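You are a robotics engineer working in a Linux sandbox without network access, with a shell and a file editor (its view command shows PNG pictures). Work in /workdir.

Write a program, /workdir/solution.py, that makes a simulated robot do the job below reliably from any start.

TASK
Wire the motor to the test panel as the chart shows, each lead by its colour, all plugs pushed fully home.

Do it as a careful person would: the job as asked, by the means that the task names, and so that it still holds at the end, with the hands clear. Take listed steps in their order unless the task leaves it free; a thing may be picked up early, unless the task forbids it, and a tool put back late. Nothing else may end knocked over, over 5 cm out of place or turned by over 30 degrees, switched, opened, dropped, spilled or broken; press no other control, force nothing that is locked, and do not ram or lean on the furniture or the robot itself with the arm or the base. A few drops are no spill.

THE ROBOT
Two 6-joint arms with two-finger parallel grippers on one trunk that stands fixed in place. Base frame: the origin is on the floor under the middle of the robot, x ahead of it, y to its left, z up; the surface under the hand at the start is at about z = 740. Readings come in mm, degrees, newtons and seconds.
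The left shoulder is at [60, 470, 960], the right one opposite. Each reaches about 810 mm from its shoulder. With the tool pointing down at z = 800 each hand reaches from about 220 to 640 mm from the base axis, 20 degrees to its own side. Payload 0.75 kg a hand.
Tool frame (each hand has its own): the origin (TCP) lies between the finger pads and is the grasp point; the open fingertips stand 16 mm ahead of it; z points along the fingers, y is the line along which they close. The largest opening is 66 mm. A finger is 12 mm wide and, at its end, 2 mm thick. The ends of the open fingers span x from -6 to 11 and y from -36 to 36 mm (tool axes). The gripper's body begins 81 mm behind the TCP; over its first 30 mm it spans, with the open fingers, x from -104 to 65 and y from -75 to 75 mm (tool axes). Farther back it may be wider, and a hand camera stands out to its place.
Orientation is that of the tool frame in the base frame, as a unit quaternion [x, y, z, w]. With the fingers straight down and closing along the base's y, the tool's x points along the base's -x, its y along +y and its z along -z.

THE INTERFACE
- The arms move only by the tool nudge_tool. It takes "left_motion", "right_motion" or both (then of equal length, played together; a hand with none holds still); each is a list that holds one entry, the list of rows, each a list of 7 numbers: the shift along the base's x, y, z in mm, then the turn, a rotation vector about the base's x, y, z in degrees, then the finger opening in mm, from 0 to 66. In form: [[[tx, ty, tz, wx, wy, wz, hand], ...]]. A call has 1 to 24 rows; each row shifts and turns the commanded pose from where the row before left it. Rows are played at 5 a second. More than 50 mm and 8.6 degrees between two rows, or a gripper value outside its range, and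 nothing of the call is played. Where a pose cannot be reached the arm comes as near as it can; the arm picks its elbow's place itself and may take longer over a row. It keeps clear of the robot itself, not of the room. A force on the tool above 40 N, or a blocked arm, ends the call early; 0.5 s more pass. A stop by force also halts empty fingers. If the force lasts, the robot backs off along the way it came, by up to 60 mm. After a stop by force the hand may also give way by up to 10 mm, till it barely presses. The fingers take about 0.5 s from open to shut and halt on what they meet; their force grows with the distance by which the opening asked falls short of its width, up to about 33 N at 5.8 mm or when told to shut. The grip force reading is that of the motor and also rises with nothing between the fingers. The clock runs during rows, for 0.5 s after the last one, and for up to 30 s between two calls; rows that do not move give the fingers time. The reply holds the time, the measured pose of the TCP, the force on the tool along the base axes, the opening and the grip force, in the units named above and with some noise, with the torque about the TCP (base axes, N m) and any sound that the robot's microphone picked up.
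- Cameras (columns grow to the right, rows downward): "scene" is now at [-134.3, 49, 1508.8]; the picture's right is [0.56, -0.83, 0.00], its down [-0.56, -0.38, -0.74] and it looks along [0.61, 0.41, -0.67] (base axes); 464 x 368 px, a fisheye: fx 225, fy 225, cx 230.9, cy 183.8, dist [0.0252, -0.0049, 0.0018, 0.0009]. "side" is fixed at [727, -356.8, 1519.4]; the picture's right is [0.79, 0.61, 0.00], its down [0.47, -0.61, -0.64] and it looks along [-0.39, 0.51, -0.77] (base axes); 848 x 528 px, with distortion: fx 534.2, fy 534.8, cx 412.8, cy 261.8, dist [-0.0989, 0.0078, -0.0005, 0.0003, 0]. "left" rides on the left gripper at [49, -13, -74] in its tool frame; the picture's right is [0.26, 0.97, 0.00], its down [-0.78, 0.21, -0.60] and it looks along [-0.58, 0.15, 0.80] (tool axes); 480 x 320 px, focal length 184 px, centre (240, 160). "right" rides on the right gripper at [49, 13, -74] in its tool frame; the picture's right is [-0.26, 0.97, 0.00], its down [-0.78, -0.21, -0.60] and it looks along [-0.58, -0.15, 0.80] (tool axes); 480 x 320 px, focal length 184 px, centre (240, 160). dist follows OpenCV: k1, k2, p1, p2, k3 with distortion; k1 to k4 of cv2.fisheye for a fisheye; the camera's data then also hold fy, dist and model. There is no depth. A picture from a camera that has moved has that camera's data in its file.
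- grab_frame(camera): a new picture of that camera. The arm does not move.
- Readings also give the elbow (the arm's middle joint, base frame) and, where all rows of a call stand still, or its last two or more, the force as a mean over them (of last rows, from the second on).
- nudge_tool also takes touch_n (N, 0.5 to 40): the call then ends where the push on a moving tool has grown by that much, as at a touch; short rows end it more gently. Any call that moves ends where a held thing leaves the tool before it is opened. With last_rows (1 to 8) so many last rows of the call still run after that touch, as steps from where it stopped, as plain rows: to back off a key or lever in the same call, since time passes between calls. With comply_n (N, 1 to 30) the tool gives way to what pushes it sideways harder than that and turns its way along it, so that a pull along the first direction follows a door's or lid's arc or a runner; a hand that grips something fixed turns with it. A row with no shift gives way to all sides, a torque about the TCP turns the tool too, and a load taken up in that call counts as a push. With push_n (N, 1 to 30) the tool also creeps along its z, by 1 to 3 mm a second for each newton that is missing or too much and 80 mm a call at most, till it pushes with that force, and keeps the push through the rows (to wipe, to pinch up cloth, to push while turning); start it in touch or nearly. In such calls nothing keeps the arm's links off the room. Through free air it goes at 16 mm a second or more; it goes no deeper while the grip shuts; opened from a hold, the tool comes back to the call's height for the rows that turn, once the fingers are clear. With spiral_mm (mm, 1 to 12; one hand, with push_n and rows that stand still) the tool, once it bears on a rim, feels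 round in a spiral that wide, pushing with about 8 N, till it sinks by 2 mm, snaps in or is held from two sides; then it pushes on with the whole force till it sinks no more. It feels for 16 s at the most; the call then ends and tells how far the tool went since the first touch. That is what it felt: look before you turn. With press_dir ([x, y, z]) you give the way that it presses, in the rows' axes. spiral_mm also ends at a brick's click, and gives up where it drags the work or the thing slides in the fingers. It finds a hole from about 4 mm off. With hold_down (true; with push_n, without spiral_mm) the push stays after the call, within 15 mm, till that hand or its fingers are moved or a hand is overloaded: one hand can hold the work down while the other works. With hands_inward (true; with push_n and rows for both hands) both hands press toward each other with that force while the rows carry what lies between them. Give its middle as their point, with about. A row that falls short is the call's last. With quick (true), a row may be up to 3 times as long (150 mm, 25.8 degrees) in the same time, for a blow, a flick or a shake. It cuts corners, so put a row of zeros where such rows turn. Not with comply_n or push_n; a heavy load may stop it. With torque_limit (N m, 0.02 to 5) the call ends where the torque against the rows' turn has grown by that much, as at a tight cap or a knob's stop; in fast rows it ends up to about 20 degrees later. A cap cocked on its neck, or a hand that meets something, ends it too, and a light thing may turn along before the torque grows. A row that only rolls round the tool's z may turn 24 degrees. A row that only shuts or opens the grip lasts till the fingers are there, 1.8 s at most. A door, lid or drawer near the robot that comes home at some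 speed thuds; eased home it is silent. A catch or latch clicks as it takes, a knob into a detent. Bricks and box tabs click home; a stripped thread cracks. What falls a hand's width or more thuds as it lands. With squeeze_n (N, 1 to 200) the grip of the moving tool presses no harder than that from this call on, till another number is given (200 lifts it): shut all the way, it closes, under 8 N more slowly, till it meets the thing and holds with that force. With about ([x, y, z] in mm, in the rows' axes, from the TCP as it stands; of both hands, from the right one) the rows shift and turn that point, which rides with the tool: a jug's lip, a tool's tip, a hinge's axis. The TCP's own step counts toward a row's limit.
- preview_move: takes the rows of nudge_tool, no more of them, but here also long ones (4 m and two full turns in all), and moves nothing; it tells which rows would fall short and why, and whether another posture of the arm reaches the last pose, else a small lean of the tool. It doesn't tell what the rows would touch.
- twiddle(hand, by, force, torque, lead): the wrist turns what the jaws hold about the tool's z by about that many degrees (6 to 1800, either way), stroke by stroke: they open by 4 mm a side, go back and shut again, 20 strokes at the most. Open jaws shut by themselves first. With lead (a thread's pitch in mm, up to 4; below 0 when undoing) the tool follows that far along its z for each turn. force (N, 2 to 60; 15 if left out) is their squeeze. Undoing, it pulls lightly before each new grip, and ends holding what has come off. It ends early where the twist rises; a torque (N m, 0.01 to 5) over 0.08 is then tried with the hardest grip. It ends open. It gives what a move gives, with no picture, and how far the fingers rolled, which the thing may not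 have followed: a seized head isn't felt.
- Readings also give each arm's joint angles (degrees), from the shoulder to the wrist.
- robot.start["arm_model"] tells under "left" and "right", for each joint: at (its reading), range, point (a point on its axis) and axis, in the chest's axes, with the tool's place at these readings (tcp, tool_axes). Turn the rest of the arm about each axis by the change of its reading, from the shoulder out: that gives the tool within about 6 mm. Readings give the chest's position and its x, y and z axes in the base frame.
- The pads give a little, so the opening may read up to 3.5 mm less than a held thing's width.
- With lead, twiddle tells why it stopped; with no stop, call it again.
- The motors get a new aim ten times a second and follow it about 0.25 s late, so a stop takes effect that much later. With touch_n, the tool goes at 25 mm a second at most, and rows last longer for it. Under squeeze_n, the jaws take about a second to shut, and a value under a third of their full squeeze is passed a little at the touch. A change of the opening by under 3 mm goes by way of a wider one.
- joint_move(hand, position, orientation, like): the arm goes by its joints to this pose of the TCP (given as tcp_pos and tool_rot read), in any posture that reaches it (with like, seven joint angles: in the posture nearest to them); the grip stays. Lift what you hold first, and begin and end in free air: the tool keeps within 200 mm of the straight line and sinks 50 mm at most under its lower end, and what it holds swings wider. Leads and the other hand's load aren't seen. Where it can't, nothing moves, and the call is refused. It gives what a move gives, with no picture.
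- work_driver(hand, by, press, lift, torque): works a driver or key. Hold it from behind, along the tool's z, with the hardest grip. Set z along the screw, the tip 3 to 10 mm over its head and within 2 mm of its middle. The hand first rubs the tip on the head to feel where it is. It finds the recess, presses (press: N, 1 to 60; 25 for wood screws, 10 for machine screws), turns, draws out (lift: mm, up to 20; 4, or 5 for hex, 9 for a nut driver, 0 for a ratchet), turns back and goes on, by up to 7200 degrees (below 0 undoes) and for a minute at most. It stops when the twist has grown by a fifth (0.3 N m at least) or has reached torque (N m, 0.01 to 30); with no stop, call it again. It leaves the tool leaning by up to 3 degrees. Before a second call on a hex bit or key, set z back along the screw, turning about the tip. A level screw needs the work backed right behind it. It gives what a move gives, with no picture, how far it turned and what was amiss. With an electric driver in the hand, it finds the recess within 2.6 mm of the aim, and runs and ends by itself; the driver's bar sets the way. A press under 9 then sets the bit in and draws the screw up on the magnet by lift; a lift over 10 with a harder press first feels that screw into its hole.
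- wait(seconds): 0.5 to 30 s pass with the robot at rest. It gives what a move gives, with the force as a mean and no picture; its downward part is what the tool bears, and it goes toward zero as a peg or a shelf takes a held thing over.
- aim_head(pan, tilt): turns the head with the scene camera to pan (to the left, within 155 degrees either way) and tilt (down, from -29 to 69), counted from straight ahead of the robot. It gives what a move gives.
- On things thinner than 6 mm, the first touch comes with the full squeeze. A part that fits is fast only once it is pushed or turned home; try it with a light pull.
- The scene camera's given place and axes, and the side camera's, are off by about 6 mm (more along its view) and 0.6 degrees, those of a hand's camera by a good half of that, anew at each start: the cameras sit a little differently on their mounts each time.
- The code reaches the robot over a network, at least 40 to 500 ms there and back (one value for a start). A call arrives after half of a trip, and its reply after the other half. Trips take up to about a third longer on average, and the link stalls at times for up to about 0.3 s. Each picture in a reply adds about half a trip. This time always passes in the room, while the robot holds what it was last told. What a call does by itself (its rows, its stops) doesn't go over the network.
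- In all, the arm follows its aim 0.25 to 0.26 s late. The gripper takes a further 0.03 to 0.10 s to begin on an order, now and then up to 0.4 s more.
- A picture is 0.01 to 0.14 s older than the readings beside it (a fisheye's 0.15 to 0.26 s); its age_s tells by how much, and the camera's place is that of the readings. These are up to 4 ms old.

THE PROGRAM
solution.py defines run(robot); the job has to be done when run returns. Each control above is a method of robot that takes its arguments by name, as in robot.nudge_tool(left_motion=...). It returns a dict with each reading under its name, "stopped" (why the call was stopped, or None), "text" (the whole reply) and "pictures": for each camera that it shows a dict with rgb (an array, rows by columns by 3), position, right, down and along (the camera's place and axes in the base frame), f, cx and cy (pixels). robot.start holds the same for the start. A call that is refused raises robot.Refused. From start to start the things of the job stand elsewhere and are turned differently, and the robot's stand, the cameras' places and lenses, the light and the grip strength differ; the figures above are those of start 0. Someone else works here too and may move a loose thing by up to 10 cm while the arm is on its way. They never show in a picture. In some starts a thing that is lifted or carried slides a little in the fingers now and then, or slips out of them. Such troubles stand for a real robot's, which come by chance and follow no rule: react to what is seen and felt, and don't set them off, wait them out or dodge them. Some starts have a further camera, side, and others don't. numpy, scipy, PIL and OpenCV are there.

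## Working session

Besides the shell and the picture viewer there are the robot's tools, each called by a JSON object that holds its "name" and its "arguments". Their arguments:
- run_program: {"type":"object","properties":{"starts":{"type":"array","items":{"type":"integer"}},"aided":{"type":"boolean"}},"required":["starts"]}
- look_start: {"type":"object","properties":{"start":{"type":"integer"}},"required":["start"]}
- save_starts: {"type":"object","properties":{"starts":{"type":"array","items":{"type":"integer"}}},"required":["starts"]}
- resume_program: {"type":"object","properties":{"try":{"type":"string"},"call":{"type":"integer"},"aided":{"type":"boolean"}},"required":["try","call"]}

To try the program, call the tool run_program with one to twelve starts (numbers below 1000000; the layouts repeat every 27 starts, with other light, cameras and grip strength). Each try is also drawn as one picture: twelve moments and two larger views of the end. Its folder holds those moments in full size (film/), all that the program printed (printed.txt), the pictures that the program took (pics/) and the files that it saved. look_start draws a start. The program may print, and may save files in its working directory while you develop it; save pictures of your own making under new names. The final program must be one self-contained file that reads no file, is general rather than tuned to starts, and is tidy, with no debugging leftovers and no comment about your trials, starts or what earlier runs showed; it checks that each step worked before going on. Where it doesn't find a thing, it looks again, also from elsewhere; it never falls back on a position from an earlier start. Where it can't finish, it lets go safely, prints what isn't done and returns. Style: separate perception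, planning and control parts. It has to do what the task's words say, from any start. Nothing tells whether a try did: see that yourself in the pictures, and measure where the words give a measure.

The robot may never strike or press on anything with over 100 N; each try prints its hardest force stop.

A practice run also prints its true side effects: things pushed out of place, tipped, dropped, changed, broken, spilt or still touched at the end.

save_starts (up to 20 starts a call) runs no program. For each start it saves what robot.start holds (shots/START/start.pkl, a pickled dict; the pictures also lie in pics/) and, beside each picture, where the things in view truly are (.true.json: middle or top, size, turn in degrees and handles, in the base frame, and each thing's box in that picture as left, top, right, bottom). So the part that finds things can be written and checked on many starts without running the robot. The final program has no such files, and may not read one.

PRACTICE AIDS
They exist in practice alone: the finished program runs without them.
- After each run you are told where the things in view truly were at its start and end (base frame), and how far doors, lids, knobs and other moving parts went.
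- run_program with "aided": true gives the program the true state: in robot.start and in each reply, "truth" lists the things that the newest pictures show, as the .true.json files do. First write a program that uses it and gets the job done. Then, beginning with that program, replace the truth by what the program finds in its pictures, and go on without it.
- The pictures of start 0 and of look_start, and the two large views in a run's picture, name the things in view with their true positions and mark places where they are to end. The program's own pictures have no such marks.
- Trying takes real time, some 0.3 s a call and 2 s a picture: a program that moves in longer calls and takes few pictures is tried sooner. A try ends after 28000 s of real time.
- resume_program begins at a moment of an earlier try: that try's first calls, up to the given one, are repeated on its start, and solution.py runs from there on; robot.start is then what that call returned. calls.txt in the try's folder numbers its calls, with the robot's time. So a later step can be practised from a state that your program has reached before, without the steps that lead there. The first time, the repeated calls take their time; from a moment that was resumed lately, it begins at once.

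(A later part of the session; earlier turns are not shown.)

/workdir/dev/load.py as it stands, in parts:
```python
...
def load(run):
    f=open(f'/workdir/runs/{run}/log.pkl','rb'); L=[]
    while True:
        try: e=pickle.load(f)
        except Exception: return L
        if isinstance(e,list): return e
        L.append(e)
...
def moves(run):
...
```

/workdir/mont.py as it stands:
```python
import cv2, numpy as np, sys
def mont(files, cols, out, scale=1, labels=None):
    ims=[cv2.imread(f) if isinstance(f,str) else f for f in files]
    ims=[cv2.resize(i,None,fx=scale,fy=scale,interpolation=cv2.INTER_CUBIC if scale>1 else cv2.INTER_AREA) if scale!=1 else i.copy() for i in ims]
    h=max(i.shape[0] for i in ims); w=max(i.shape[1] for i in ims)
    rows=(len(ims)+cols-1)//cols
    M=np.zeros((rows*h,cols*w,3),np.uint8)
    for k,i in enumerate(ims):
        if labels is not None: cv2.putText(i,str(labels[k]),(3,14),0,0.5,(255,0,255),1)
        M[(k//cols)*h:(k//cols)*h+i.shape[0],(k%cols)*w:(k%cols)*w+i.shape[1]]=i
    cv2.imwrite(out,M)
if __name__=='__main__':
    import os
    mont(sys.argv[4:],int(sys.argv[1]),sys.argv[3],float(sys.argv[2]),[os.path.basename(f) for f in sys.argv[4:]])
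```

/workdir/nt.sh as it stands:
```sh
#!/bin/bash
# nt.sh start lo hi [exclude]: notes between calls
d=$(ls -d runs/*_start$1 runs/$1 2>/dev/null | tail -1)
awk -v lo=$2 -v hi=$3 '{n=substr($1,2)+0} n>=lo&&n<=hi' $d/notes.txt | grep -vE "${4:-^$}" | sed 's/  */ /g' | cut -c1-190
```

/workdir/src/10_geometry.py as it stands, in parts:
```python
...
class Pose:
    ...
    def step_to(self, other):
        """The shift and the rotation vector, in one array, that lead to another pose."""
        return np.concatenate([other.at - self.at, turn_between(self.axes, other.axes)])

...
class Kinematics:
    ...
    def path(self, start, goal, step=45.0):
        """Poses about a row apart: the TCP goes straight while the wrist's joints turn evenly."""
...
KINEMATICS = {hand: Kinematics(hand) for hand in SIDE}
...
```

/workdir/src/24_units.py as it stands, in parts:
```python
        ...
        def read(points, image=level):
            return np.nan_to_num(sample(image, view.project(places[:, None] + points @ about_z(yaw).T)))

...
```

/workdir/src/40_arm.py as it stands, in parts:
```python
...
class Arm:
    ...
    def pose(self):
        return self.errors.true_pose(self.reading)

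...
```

View /workdir/start0/pics/000_side.png

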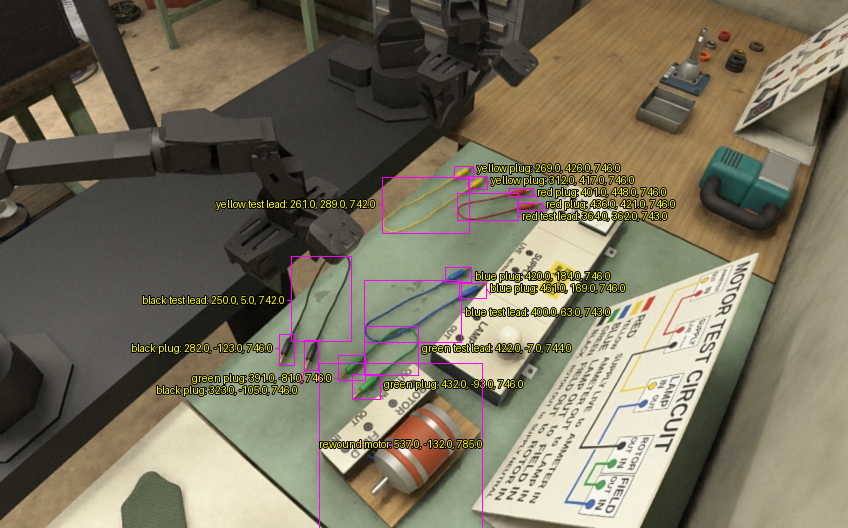

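```bash
cd /workdir && cat > dev/t31.py <<'E'
exec(open('/workdir/dev/load.py').read())
run,lo,hi=sys.argv[1],int(sys.argv[2]),int(sys.argv[3])
M=moves(run); prev=None
for m in M:
    h=m['h']; K=KINEMATICS[h]; q=m['qi']; p=m['pose']
    J=np.array([p.step_to(K.pose(q+d*0.01))*100 for d in np.eye(6)]); J[:,:3]*=57.3/1000
    tau=-J@np.r_[m['r'][h+'_force'],m['r'][h+'_wrist_torque']]
    if lo<=m['i']<=hi: print(m['i'],len(m['Q'])-1,'dc',(m['Q'][-1]-m['Q'][0])[[0,1,2,4]],'dq',(q-prev)[[0,1,2,4]],'lag',(m['Q'][-1]-q)[[0,1,2,4]],'tau',tau[[0,1,2,4]].round(1))
    prev=q
E
python3 dev/t31.py 013_start2 40 82 | sed 's/  */ /g'; python3 dev/t31.py 013_start2 148 160 | sed 's/  */ /g'; ./nt.sh 013_start5 140 200 | grep TRIAL | tail -1; grep TRIAL runs/013_start5/notes.txt | tail -3 | sed 's/  */ /g'| cut -c1-420;  grep TRIAL runs/013_start6/notes.txt | tail -3 | sed 's/  */ /g'| cut -c1-420
```

```text
40 7 dc [0.17 4.57 0.75 1.42] dq [-0.3 2.09 0.93 0.51] lag [ 0.22 1.32 -0.65 0.65] tau [-0.5 2.2 2. -0.5]
42 7 dc [-0.06 0.66 -0.01 -0. ] dq [-0.1 0.85 -0.04 0.13] lag [ 0.25 1.12 -0.61 0.51] tau [ 0.6 1.5 0.8 -0.5]
43 8 dc [ 0.07 0.12 -0.19 -0. ] dq [ 0.04 0.16 -0.32 -0.01] lag [ 0.28 1.08 -0.48 0.52] tau [ 0.1 1.5 1.3 -0.3]
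44 3 dc [-0.23 1.41 -0.58 0.62] dq [0.05 0.92 0.1 0.63] lag [-0. 1.57 -1.17 0.52] tau [ 0.1 2.4 0.1 -0.4]
45 3 dc [ 0. 0.33 0.24 -0.17] dq [-0.03 0.31 0.03 0.19] lag [ 0.03 1.6 -0.96 0.16] tau [-0.2 2.6 1.7 -0.6]
46 1 dc [ 0.02 -1.39 -0.11 0.2 ] dq [ 0.13 -0.01 -0.24 -0.02] lag [-0.08 0.22 -0.84 0.38] tau [-0.4 -0.5 0.2 0.2]
47 3 dc [-0. -2.75 -0.07 -1.03] dq [-0.13 -1.67 0.05 -0.9 ] lag [ 0.05 -0.87 -0.96 0.25] tau [-0.5 -2.2 -0.4 0.6]
48 8 dc [-0.59 0.98 1.19 -0.94] dq [-0.83 -1.22 0.81 -1.55] lag [ 0.29 1.33 -0.57 0.87] tau [ 0.1 1.2 0.9 -0.3]
50 7 dc [ 0.07 0.86 -0.15 -0.01] dq [ 0.19 0.93 -0.25 0.41] lag [ 0.16 1.27 -0.47 0.45] tau [-0. 1.4 1.3 -0.3]
51 3 dc [-0.04 1.55 -0.52 1.05] dq [-0.03 1.15 0.07 0.43] lag [ 0.15 1.67 -1.05 1.07] tau [ 0.2 1.9 -0.1 -0.3]
52 3 dc [ 0. 0.33 0.24 -0.17] dq [0.17 0.3 0.02 0.6 ] lag [-0.01 1.7 -0.83 0.31] tau [ 0.4 2.7 1.6 -0.7]
53 1 dc [ 0.13 -1.48 -0.18 0.25] dq [ 0.13 0.03 -0.07 0.2 ] lag [-0.02 0.19 -0.94 0.35] tau [-0.5 -0.3 0.6 0.2]
54 3 dc [-0. -2.65 -0.08 -1.08] dq [-0.07 -1.86 -0.02 -1.32] lag [ 0.05 -0.6 -1. 0.6 ] tau [-0.2 -2.2 -0.8 0.4]
55 8 dc [0.18 1.51 0.71 0.76] dq [-0.03 -0.59 0.27 0.68] lag [ 0.26 1.5 -0.56 0.68] tau [ 0.7 0.9 0.6 -0.3]
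57 7 dc [ 0.05 1.36 -0.66 -0.01] dq [ 0.01 1.46 -0.66 0.1 ] lag [ 0.3 1.4 -0.56 0.57] tau [ 0.2 1.7 1.6 -0.5]
58 3 dc [-0.21 1.52 -0.44 0.72] dq [0.07 1.47 0.07 0.9 ] lag [ 0.02 1.45 -1.07 0.39] tau [-0.2 1.8 -0.4 -0.1]
59 3 dc [ 0. 0.33 0.24 -0.17] dq [-0.06 0.09 0.02 0.07] lag [ 0.08 1.69 -0.85 0.15] tau [-0.2 3.6 1.2 -0.7]
60 1 dc [ 0.01 -1.3 -0.16 0.21] dq [-0.03 0.01 -0.05 -0.05] lag [ 0.13 0.37 -0.95 0.41] tau [ 0.3 0. -0.3 -0.1]
61 3 dc [-0. -2.79 -0.05 -1.22] dq [ 0.02 -1.67 0.08 -0.99] lag [ 0.1 -0.74 -1.08 0.19] tau [-0.1 -1.9 0.1 0.3]
62 7 dc [0.73 1.48 1.62 2.4 ] dq [ 0.43 -0.59 1.33 1.89] lag [ 0.4 1.33 -0.8 0.71] tau [-0.3 1.7 1.5 -0.2]
64 2 dc [-0.03 0.65 0.09 -0.01] dq [0.05 0.6 0.09 0.09] lag [ 0.32 1.38 -0.8 0.61] tau [ 0.8 1.4 1.1 -0.5]
65 3 dc [-0.09 1.4 -0.43 0.77] dq [0.16 1.26 0.07 1.11] lag [ 0.07 1.52 -1.3 0.27] tau [ 0.3 1.9 -0.3 -0.4]
66 3 dc [ 0. 0.33 0.24 -0.18] dq [-0. 0.13 -0.13 0.03] lag [ 0.07 1.72 -0.93 0.07] tau [ 0.2 3.3 0.1 -0.7]
67 1 dc [ 0.15 -1.51 -0.3 0.32] dq [ 0.1 0.01 -0.17 0.02] lag [ 0.12 0.2 -1.06 0.36] tau [-0.1 -0.1 -0.9 0. ]
68 3 dc [-0. -2.6 -0.03 -1.15] dq [-0.02 -1.71 0.02 -1.18] lag [ 0.14 -0.69 -1.12 0.4 ] tau [-0.8 -2.2 -0.5 0.7]
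69 8 dc [0.44 1.92 0.69 1.85] dq [ 0.24 -0.14 0.36 1.73] lag [ 0.33 1.37 -0.78 0.52] tau [ 0.2 1.3 1.3 -0.3]
71 7 dc [-0.18 1.02 -0.35 -0.01] dq [-0.06 1.14 -0.49 0.2 ] lag [ 0.21 1.25 -0.64 0.31] tau [ 0. 1. 0.7 -0.2]
72 3 dc [-0.05 1.53 -0.61 0.87] dq [ 0.05 1.16 -0.02 0.59] lag [ 0.12 1.62 -1.23 0.59] tau [ 0.2 2.1 -0.7 -0.3]
73 3 dc [ 0. 0.33 0.24 -0.19] dq [-0.06 0.17 0.06 0.03] lag [ 0.18 1.78 -1.05 0.37] tau [-0.3 2.5 1.4 -0.6]
74 1 dc [-0.01 -1.52 -0.17 -0.17] dq [ 0.32 0.02 -0.05 0.13] lag [-0.15 0.24 -1.16 0.07] tau [-0.4 -0.4 -0.7 0.1]
75 3 dc [-0. -2.82 -0.01 -1.31] dq [-0.31 -1.8 -0. -1.66] lag [ 0.16 -0.78 -1.17 0.41] tau [-0.3 -2.5 -1.2 0.6]
76 7 dc [0.75 1.98 1.05 3.43] dq [ 0.57 -0.1 1.05 2.91] lag [ 0.34 1.3 -1.17 0.93] tau [ 0.3 0.1 -1.8 0.1]
78 2 dc [ 0.07 0.93 -0.09 -0.01] dq [ 0.11 0.84 -0.05 0.26] lag [ 0.3 1.39 -1.2 0.66] tau [ 0.5 1.4 -0.1 -0.4]
79 5 dc [-0.13 1.63 0.42 1.17] dq [ 0.05 1.64 -0.02 1.09] lag [ 0.13 1.37 -0.77 0.74] tau [ 0.2 1.4 0.6 -0.3]
80 3 dc [ 0. 0.33 0.24 -0.2 ] dq [0.02 0.14 0.21 0.41] lag [ 0.11 1.56 -0.74 0.12] tau [-0.2 2.9 2.5 -0.9]
81 1 dc [ 0.07 -1.38 0.02 0.48] dq [-0.04 -0. 0.17 0.08] lag [ 0.22 0.18 -0.88 0.51] tau [-0.1 -1.5 -0.3 0.4]
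82 3 dc [-0. -2.99 0.08 -1.59] dq [-0.03 -2.36 0.07 -1.69] lag [ 0.25 -0.44 -0.87 0.62] tau [ 0.1 -2.4 -0.1 0.4]
148 8 dc [0.07 1.46 0.91 1.1 ] dq [-0.07 -0.75 0.7 0.65] lag [ 0.47 1.23 -0.51 0.71] tau [-0.1 1.1 0.9 -0.2]
150 7 dc [-0.16 1.21 -0.67 -0.01] dq [ 0.07 1.22 -0.52 0.47] lag [ 0.25 1.22 -0.66 0.22] tau [-0.1 1.1 1.2 -0.4]
151 8 dc [-0.02 0.16 -0.18 -0. ] dq [-0.17 -0.12 -0.12 -0.18] lag [ 0.39 1.5 -0.72 0.4 ] tau [ 0.3 1.6 1.3 -0.7]
152 3 dc [-0.09 1.41 -0.28 1.14] dq [-0.04 1.31 0.14 0.53] lag [ 0.34 1.6 -1.14 1.01] tau [-0.3 1.3 -0. -0. ]
153 3 dc [ 0. 0.33 0.24 -0.19] dq [ 0.23 0.47 -0.13 0.46] lag [ 0.12 1.46 -0.77 0.35] tau [-0.1 2.1 1.7 -0.6]
154 3 dc [ 0. 1.37 -0.09 0.69] dq [ 0.11 0.91 -0. 0.69] lag [ 0.01 1.91 -0.85 0.35] tau [-0.5 2.9 2.7 -0.7]
155 5 dc [ 0. 0.92 0.36 -0.15] dq [-0.04 0.85 0.03 0.42] lag [ 0.05 1.98 -0.52 -0.22] tau [-0.3 4.6 3.9 -1.4]
156 4 dc [ 0. 0.63 0.29 -0.17] dq [-0.06 0.18 0.04 0.02] lag [ 0.11 2.42 -0.27 -0.41] tau [-0.4 5.2 5. -1.9]
157 4 dc [ 0. 0.63 0.29 -0.17] dq [-0.07 0.05 0.08 -0. ] lag [ 0.18 3. -0.06 -0.58] tau [ 0.3 7.5 7. -2.7]
158 3 dc [ 0. 0.44 0.31 -0.27] dq [ 0.04 0.09 0.07 -0.01] lag [ 0.14 3.35 0.17 -0.84] tau [-0.3 9. 8.5 -3. ]
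159 3 dc [ 0. 0.44 0.31 -0.27] dq [ 0.18 0.07 -0.05 0.05] lag [-0.03 3.72 0.53 -1.16] tau [-0.9 10.8 10.4 -3.6]
160 1 dc [ 0.34 -3.65 -1.45 1.47] dq [ 0.02 -0.03 -0. -0.03] lag [ 0.28 0.1 -0.92 0.34] tau [ 0. -1.1 0.2 0.2]
[150 205s] TRIAL (-1, 0) [0.7 1.5 7.6] | [4.5 1.4 5.4] [-6. -0. 12.] ['snap'] true [460. 175. 795.] tilt 1 err [ 9.7 -1.1 22.5]
[130 178s] TRIAL (0, -3) [ 0.2 -2.4 5.3] | [ 0.4 -2.7 -0.9] [-3. 1. 4.] [ 1.6 -2.6 -1. ] [ 2. -1. 8.] [] true [460. 171. 812.] tilt 1 err [ 3.5 2.9 -0.8]
[142 193s] TRIAL (-1, 0) [-0.7 -0.4 11.5] | [ 0.5 -0.8 -0.8] [ 0. -0. 3.] [-1. -0.3 -4.1] [-1. -0. 2.] [-0.8 -0.2 -9.1] [ 2. -1. 5.] [ -1.4 -0.3 -13.5] [ 5. -1. 9.] [ -1.8 -0.1 -14.8] [ 1. 0. 12.] [ -1.7 -0.2 -15.3] [ 3. -1. 16.] [ -2.7 -0.1 -17.1] [ 6. 1. 16.] [ -3. -0. -17.5] [ 9. -1. 20.] [] true [458. 176. 797.] tilt 5 err [ 2.9 2.8 -2.3]
[150 205s] TRIAL (-1, 0) [0.7 1.5 7.6] | [4.5 1.4 5.4] [-6. -0. 12.] ['snap'] true [460. 175. 795.] tilt 1 err [ 9.7 -1.1 22.5]
[149 220s] TRIAL (-1, 0) [-1.2 -0.4 14.1] | [ 0.5 0.4 -1.4] [-1. -1. 3.] [ 1. 0.4 -1.9] [-2. -1. 6.] [] true [560. 406. 811.] tilt 2 err [-4.8 3.2 -0.5]
[164 241s] TRIAL (-1, 0) [-1.1 -0.9 4.7] | [-1.4 -0.8 -1.5] [-4. -0. 4.] [-0.7 0. -3.2] [ 1. -1. 2.] [-0.2 -0.2 -7. ] [0. 1. 6.] [ -1.1 0.1 -11.9] [ 3. -0. 8.] [ -2.2 0.4 -13. ] [ 5. -0. 13.] [ -3.1 0.9 -14.2] [ 5. 0. 18.] [ -3.7 1. -14.8] [ 5. 2. 19.] [ -3.2 0.9 -15. ] [ 7. 3. 22.] [] true [558. 406. 800.] tilt 7 err [-6.4 3.9 -2.5]
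[179 260s] TRIAL (0, 0) [0.1 1.2 7.3] | [ -2.2 6. -10.4] [1. 3. 4.] [ -6. 5.7 -17.1] [1. 2. 3.] [ -7.2 4.8 -23.6] [-2. 2. 5.] [ -7.1 4.7 -24.6] [ 1. 3. 11.] [ -6.9 5.1 -25.5] [ 1. 3. 14.] [ -6.7 5.1 -26.2] [ 0. 3. 21.] [ -6.8 5.3 -26.3] [-0. 3. 22.] [ -6.9 5.1 -26.5] [ 6. 6. 25.] [] true [560. 404. 801.] tilt 1 err [-12.9 11.3 -15.1]
```

```bash
cd /workdir && cat > dev/t32.py <<'E'
exec(open('/workdir/dev/load.py').read())
import os
for d in sorted(glob.glob('/workdir/runs/01[123]_start*')):
    run=os.path.basename(d); L=load(run); last={}; out=[]
    for i,(n,k,r) in enumerate(L):
        for t in r.get('truth') or []:
            if 'plug' in t['name']: continue
            c=np.array(t.get('centre',t.get('top',[0,0,0])))
            if t['name'] in last and np.linalg.norm(c-last[t['name']][0])>(25 if 'lead' in t['name'] else 2) and min(r.get('left_width',66),r.get('right_width',66))>15 and last[t['name']][1]>=i-3 and n!='grab_frame': out.append((i,t['name'],c-last[t['name']][0]))
            elif t['name'] in last and 'lead' not in t['name'] and np.linalg.norm(c-last[t['name']][0])>2: out.append((i,t['name'],c-last[t['name']][0]))
            last[t['name']]=c,i
    print(run,len(L),out,[ (i,r['stopped'][:30]) for i,(n,k,r) in enumerate(L) if r.get('stopped')])
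print(list(last))
E
python3 dev/t32.py
```

```text
011_start0 198 [] [(110, 'stopped in row 1 (left hand): ')]
011_start1 133 [] []
011_start2 93 [] []
011_start3 117 [] []
012_start0 557 [] [(176, 'stopped in row 3 (left hand): '), (223, 'stopped in row 8 (right hand):')]
012_start1 429 [] [(357, 'stopped in row 1 (left hand): ')]
012_start2 405 [] [(350, 'stopped in row 1 (right hand):')]
012_start3 589 [(330, 'rewound motor', array([-7., -2.,  0.])), (475, 'yellow test lead', array([-31.,  17.,  -1.])), (533, 'yellow test lead', array([-34.,   4., -18.]))] []
012_start4 526 [(525, 'green work sock', array([  -1., -145.,    0.]))] []
012_start5 613 [(109, 'red test lead', array([ 3., 25.,  1.])), (154, 'red test lead', array([-113.,  -27., -156.]))] [(69, 'stopped in row 2 (left hand): '), (183, 'stopped in row 1 (left hand): '), (251, 'stopped in row 1 (right hand):')]
013_start1 157 [] []
013_start2 171 [] [(162, 'stopped in row 4 (left hand): ')]
013_start3 173 [] []
013_start4 155 [] []
013_start5 151 [] [(144, 'stopped in row 6 (left hand): ')]
013_start6 182 [] [(167, 'stopped in row 3 (left hand): ')]
['red test lead', 'yellow test lead', 'blue test lead', 'green test lead', 'black test lead', 'rewound motor', 'green work sock']
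```

```bash
cd /workdir && ls runs/012_start4 runs/012_start4/film | head -40; python3 - <<'E'
exec(open('/workdir/dev/load.py').read())
L=load('012_start4')
for i in range(518,526):
    n,k,r=L[i]; print(i,n,r.get('left_tcp_pos'),r.get('right_tcp_pos'),[t for t in r.get('truth') if 'sock' in t['name']])
L=load('012_start3')
for i in range(326,334):
    n,k,r=L[i]; print(i,n,r.get('right_tcp_pos'),r.get('right_force'),r.get('right_width'),[t['centre'] for t in r.get('truth') if 'motor' in t['name']])
for run,i in (('012_start0',176),('012_start0',223),('012_start1',357),('012_start5',69),('012_start5',183),('012_start5',251),('013_start2',162)):
    print(load(run)[i][2]['stopped'])
E
./nt.sh 012_start5 140 160
```

```text
runs/012_start4:
calls.txt
film
film.png
log.pkl
notes.txt
pics
printed.txt
shown.pkl
solution.py
state.pkl

runs/012_start4/film:
00_0s.png
01_34s.png
02_72s.png
03_97s.png
04_140s.png
05_199s.png
06_273s.png
07_377s.png
08_516s.png
09_607s.png
10_712s.png
11_790s.png
518 nudge_tool [335.1, 517.0, 1011.6] [560.3, -111.1, 819.4] []
519 nudge_tool [335.1, 517.0, 1011.6] [560.5, -111.7, 817.9] []
520 nudge_tool [335.1, 517.0, 1011.6] [560.7, -112.0, 813.8] []
521 nudge_tool [335.1, 517.0, 1011.6] [560.7, -111.8, 813.5] []
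522 nudge_tool [335.1, 517.0, 1011.6] [559.8, -111.9, 813.0] []
523 nudge_tool [335.1, 517.0, 1011.6] [520.2, -105.8, 837.8] []
524 grab_frame None None []
525 nudge_tool [335.1, 517.0, 1011.6] [327.6, -514.8, 1009.2] [{'name': 'green work sock', 'centre': [503.0, -601.0, 743.0], 'corners': [[705.0, -597.0, 744.0], [669.0, -526.0, 747.0], [321.0, -544.0, 745.0], [334.0, -605.0, 745.0]], 'top_z': 751.0, 'own_corners': [[319.0, -548.0, 746.0], [500.0, -690.0, 742.0], [705.0, -597.0, 744.0], [669.0, -526.0, 747.0]], 'lies_open': 1.0, 'neck': [476.0, -587.0, 743.0]}, {'name': 'green work sock', 'centre': [502.0, -746.0, 743.0], 'corners': [[704.0, -749.0, 744.0], [670.0, -677.0, 747.0], [322.0, -682.0, 746.0], [333.0, -744.0, 745.0]], 'top_z': 751.0, 'own_corners': [[320.0, -687.0, 746.0], [496.0, -835.0, 742.0], [704.0, -749.0, 744.0], [670.0, -677.0, 747.0]], 'lies_open': 1.0, 'neck': [476.0, -731.0, 743.0]}]
326 nudge_tool [631.1, -231.5, 816.4] [-7.3, -3.5, 12.1] 10.6 [[651.0, -297.0, 785.0]]
327 nudge_tool [631.6, -231.6, 816.4] [-7.9, -3.8, 14.9] 10.6 [[651.0, -297.0, 785.0]]
328 nudge_tool [631.5, -231.6, 816.2] [-2.9, -0.3, 3.1] 10.6 [[651.0, -297.0, 785.0]]
329 nudge_tool [626.4, -232.1, 816.5] [17.2, 11.1, -18.0] 10.7 [[651.0, -297.0, 785.0]]
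330 nudge_tool [622.7, -234.1, 829.4] [-8.6, -5.5, -1.6] 10.7 [[644.0, -299.0, 785.0]]
331 grab_frame None None None [[644.0, -299.0, 785.0]]
332 nudge_tool [620.9, -232.7, 855.3] [-6.5, -4.1, 3.1] 10.6 [[644.0, -299.0, 785.0]]
333 nudge_tool [619.4, -235.3, 843.8] [-7.4, -3.6, 3.9] 10.6 [[644.0, -299.0, 785.0]]
stopped in row 3 (left hand): the held thing left the tool; the commanded pose is now the measured one
stopped in row 8 (right hand): the force on the tool passed its limit at 40 N (the readings are from after the stop); the commanded pose is now the measured one
stopped in row 1 (left hand): the force on the tool passed its limit at 40 N (the readings are from after the stop); the commanded pose is now the measured one
stopped in row 2 (left hand): the force on the tool passed its limit at 40 N (the readings are from after the stop); the commanded pose is now the measured one
stopped in row 1 (left hand): the force on the tool passed its limit at 40 N (the readings are from after the stop); the commanded pose is now the measured one
stopped in row 1 (right hand): the force on the tool passed its limit at 40 N (the readings are from after the stop); the commanded pose is now the measured one
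stopped in row 4 (left hand): the held thing left the tool; the commanded pose is now the measured one
[140 198s] push told 15 depth 1.7 side [ 3.6 -1.7] F [-9.2 4. 19.6] []
[140 198s] PUSHED left red AMMETER IN False hd -160 side [-2.8 2.8 -1.7] across -4.6 place 20.9 F [-9.2 4. 19.6]
[141 198s] fit panel True 64/108 [ 0.4 0.5 -0.7 -0.1 0.1 -0.1] [0.7 0.6]
[141 198s] sounded [-2.7 -1.4 0.9] miss [-0.6 2.9 0.5]
[141 198s] hold w 10.5 tip [34.6 -4.4 9.3] slant 62.2->62.5 along -0.5 across -3.3 sc 0.87 true [459. 302. 813.] tilt 3 err [ 2.6 2.2 -1.5]
[144 203s] arrive [ 0.6 -0.4 -0. 0. -0. -0.2]
[145 203s] fit panel True 72/97 [-0.1 0.2 -0.6 -0. -0. 0. ] [0.8 0.7]
[145 203s] hold w 10.5 tip [34.9 -4.7 9.5] slant 62.5->62.5 along 0.4 across -0.0 sc 0.90 true [461. 305. 828.] tilt 2 err [ 1.4 2.1 -1.6]
[145 203s] miss [ -0.8 0.3 -14.4] tilt 1.2
[146 205s] push told 5 depth 0.6 side [ 2.2 -1. ] F [-5.4 3.8 8.7] []
[147 206s] push told 10 depth 1.2 side [ 2.9 -1.1] F [-7.6 3.2 14.5] []
[148 208s] push told 15 depth 1.6 side [ 2.8 -1.2] F [-10.7 4.9 19.8] []
[148 208s] PUSHED left red AMMETER IN False hd -160 side [-2.2 2.1 -1.6] across -7.6 place 20.9 F [-10.7 4.9 19.8]
[149 208s] fit panel True 63/106 [ 0.2 0.2 -0.5 -0.1 0.1 -0.1] [0.7 0.7]
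[149 208s] sounded [-2.6 -1.4 0.9] miss [-0.1 2.3 0.5]
[149 208s] hold w 10.5 tip [35.8 -4.6 6.1] slant 62.5->63.1 along -0.7 across -3.3 sc 0.84 true [461. 304. 813.] tilt 2 err [ 0.1 0.9 -1.5]
[151 210s] put down None
[153 214s] FAILED red AMMETER IN
[155 218s] fit panel True 177/196 [-0.1 0.2 -0. 0.2 -0. -0.2] [0.9 0.9 0.9]
[155 218s] red [416.7 259.5 746. ] hd -50 dip -0 sc 0.68 cr 0.02 true [417. 254. 749.] tilt 101 err [ 2.2 2.4 -3. ]
[155 218s] red [411.9 336.6 746. ] hd 53 dip -0 sc 0.61 cr 0.00 true [413. 339. 746.] tilt 90 err [1.3 0.7 0. ]
[155 218s] PICK red AMMETER IN left (50, 0, 0) 24.0 True [416.7 259.5 746. ]
[157 223s] arrive [-2.6 -1.1 1.2 0.9 2.1 1.3]
[158 223s] fit panel True 72/83 [-0.3 0.3 -0. 0.1 -0. -0.1] [0.9]
[158 223s] red [415.9 260.2 750.1] hd -50 dip -19 sc 0.81 cr 0.00 true [417. 254. 749.] tilt 101 err [1.4 3.3 2.4]
[158 223s] pick (75, 0, 0) moved 2.4 twist 5.9
[159 226s] arrive [ 0.4 1.2 -0. 0.3 0.2 0.2]
[160 226s] fit panel False 32/49 [0. 0. 0. 0. 0. 0.] [0.4]
[160 226s] red [415.9 260.3 751.3] hd -50 dip -19 sc 0.86 cr 0.00 true [417. 254. 749.] tilt 101 err [1.3 3.4 3.6]
[160 226s] pick (75, 0, 0) moved 1.3 twist 0.4
```

```bash
cd /workdir && python3 - <<'E'
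exec(open('/workdir/dev/load.py').read())
import os,collections
C=collections.Counter(); keys=collections.Counter()
for d in sorted(glob.glob('/workdir/runs/0*_start*/log.pkl')):
    run=d.split('/')[-2]
    for e in load(run):
        n,k,r=e[:3]
        if r.get('heard'): C[n,str(r['heard'])]+=1
        if n=='grab_frame': keys[tuple(r)]+=1
print(C); print(keys)
E
cat dev/mk.py; cat dev/smoke.py; df -h /workdir | tail -1; du -sh runs
```

```text
Counter({('nudge_tool', 'snap'): 46, ('nudge_tool', 'pop'): 1})
Counter({('stopped', 'text', 'taken', 'truth', 'pictures', 'wall'): 1352})
# mk.py out labels runs...: cache views for offline tests
exec(open('/workdir/dev/load.py').read())
import re
out=open('/workdir/tmp/'+sys.argv[1]+'.pkl','wb'); c=0
for run in sys.argv[3:]:
    L=load(run); col={}; cur=None
    for l in open(f'/workdir/runs/{run}/notes.txt'):
        m=re.match(r'\[(\d+) \d+s\] +(?:PICK )?(red|green|blue|black|yellow) ',l)
        if m: cur=m.group(2)
        m=re.match(r'\[(\d+) ',l)
        if m and not 'PICK' in l: col[int(m.group(1))]=cur
    f=open(f'/workdir/runs/{run}/state.pkl','rb')
    while True:
        try: s=pickle.load(f)
        except Exception: break
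        if s['label'].startswith(tuple(sys.argv[2].split(','))):
            r=L[s['n']][2]; s.update(pic=r['pictures'][s['hand']],truth=r.get('truth'),run=run,colour=col.get(s['n'])); pickle.dump(s,out); c+=1
print(c)
# crude smoke test: logged pictures are served for whatever is asked; moves are taken as perfect
exec(open('/workdir/dev/load.py').read())
import os; os.makedirs('/workdir/tmp/smoke',exist_ok=True); os.chdir('/workdir/tmp/smoke')
class Fake:
    class Refused(Exception): pass
    def __init__(s,run):
        s.L=load(run); s.start=s.L[0][2]; s.st=dict(s.start); s.st.pop('pictures'); s.clock=0
        s.p={h:Pose(np.array(s.start[h+'_tcp_pos']),Rotation.from_quat(s.start[h+'_tool_rot']).as_matrix()) for h in SIDE}
    def aim_head(s,**k): return dict(s.st)
    def wait(s,**k): return dict(s.st)
    def nudge_tool(s,**k):
        s.st['heard']=None
        for h in SIDE:
            for row in k.get(h+'_motion',[[]])[0]:
                s.p[h]=Pose(s.p[h].at+row[:3],turn(row[3:6])@s.p[h].axes); s.st[h+'_width']=max(10.4,row[6]); s.clock+=.2
                if row[6]==0 and 790<s.p[h].at[2]<812 and -3<row[2]<0: s.st['heard']='snap'
            s.st[h+'_tcp_pos']=s.p[h].at; s.st[h+'_tool_rot']=Rotation.from_matrix(s.p[h].axes).as_quat()
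        s.clock+=.7; s.st['clock']=s.clock; return dict(s.st,stopped=None)
    def grab_frame(s,camera):
        R=[r for n,k,r in s.L[1:] if n=='grab_frame' and k['camera']==camera]
        if camera not in SIDE: return R[0]
        c=s.p[camera].carry(nominal_mount(camera))
        return min(R,key=lambda r:np.linalg.norm(c.step_to(View(r['pictures'][camera]).camera)))
exec(open('/workdir/solution.py').read()); LIMIT=float(sys.argv[2]); run(Fake(sys.argv[1]))
/dev/vda        252G  3.1G   79G   4% /
1.2G	runs
```

```bash
cd /workdir && python3 - <<'E'
import cv2,glob
from mont import mont
ims=[];lab=[]
for s in (0,1,3,4):
    f=sorted(glob.glob(f'runs/012_start{s}/film/*.png'))[-1]; im=cv2.imread(f); print(im.shape); ims.append(im); lab.append(str(s))
mont(ims,2,'tmp/a.png',1,lab)
E
```

```text
(400, 640, 3)
(400, 640, 3)
(400, 640, 3)
(400, 640, 3)
```

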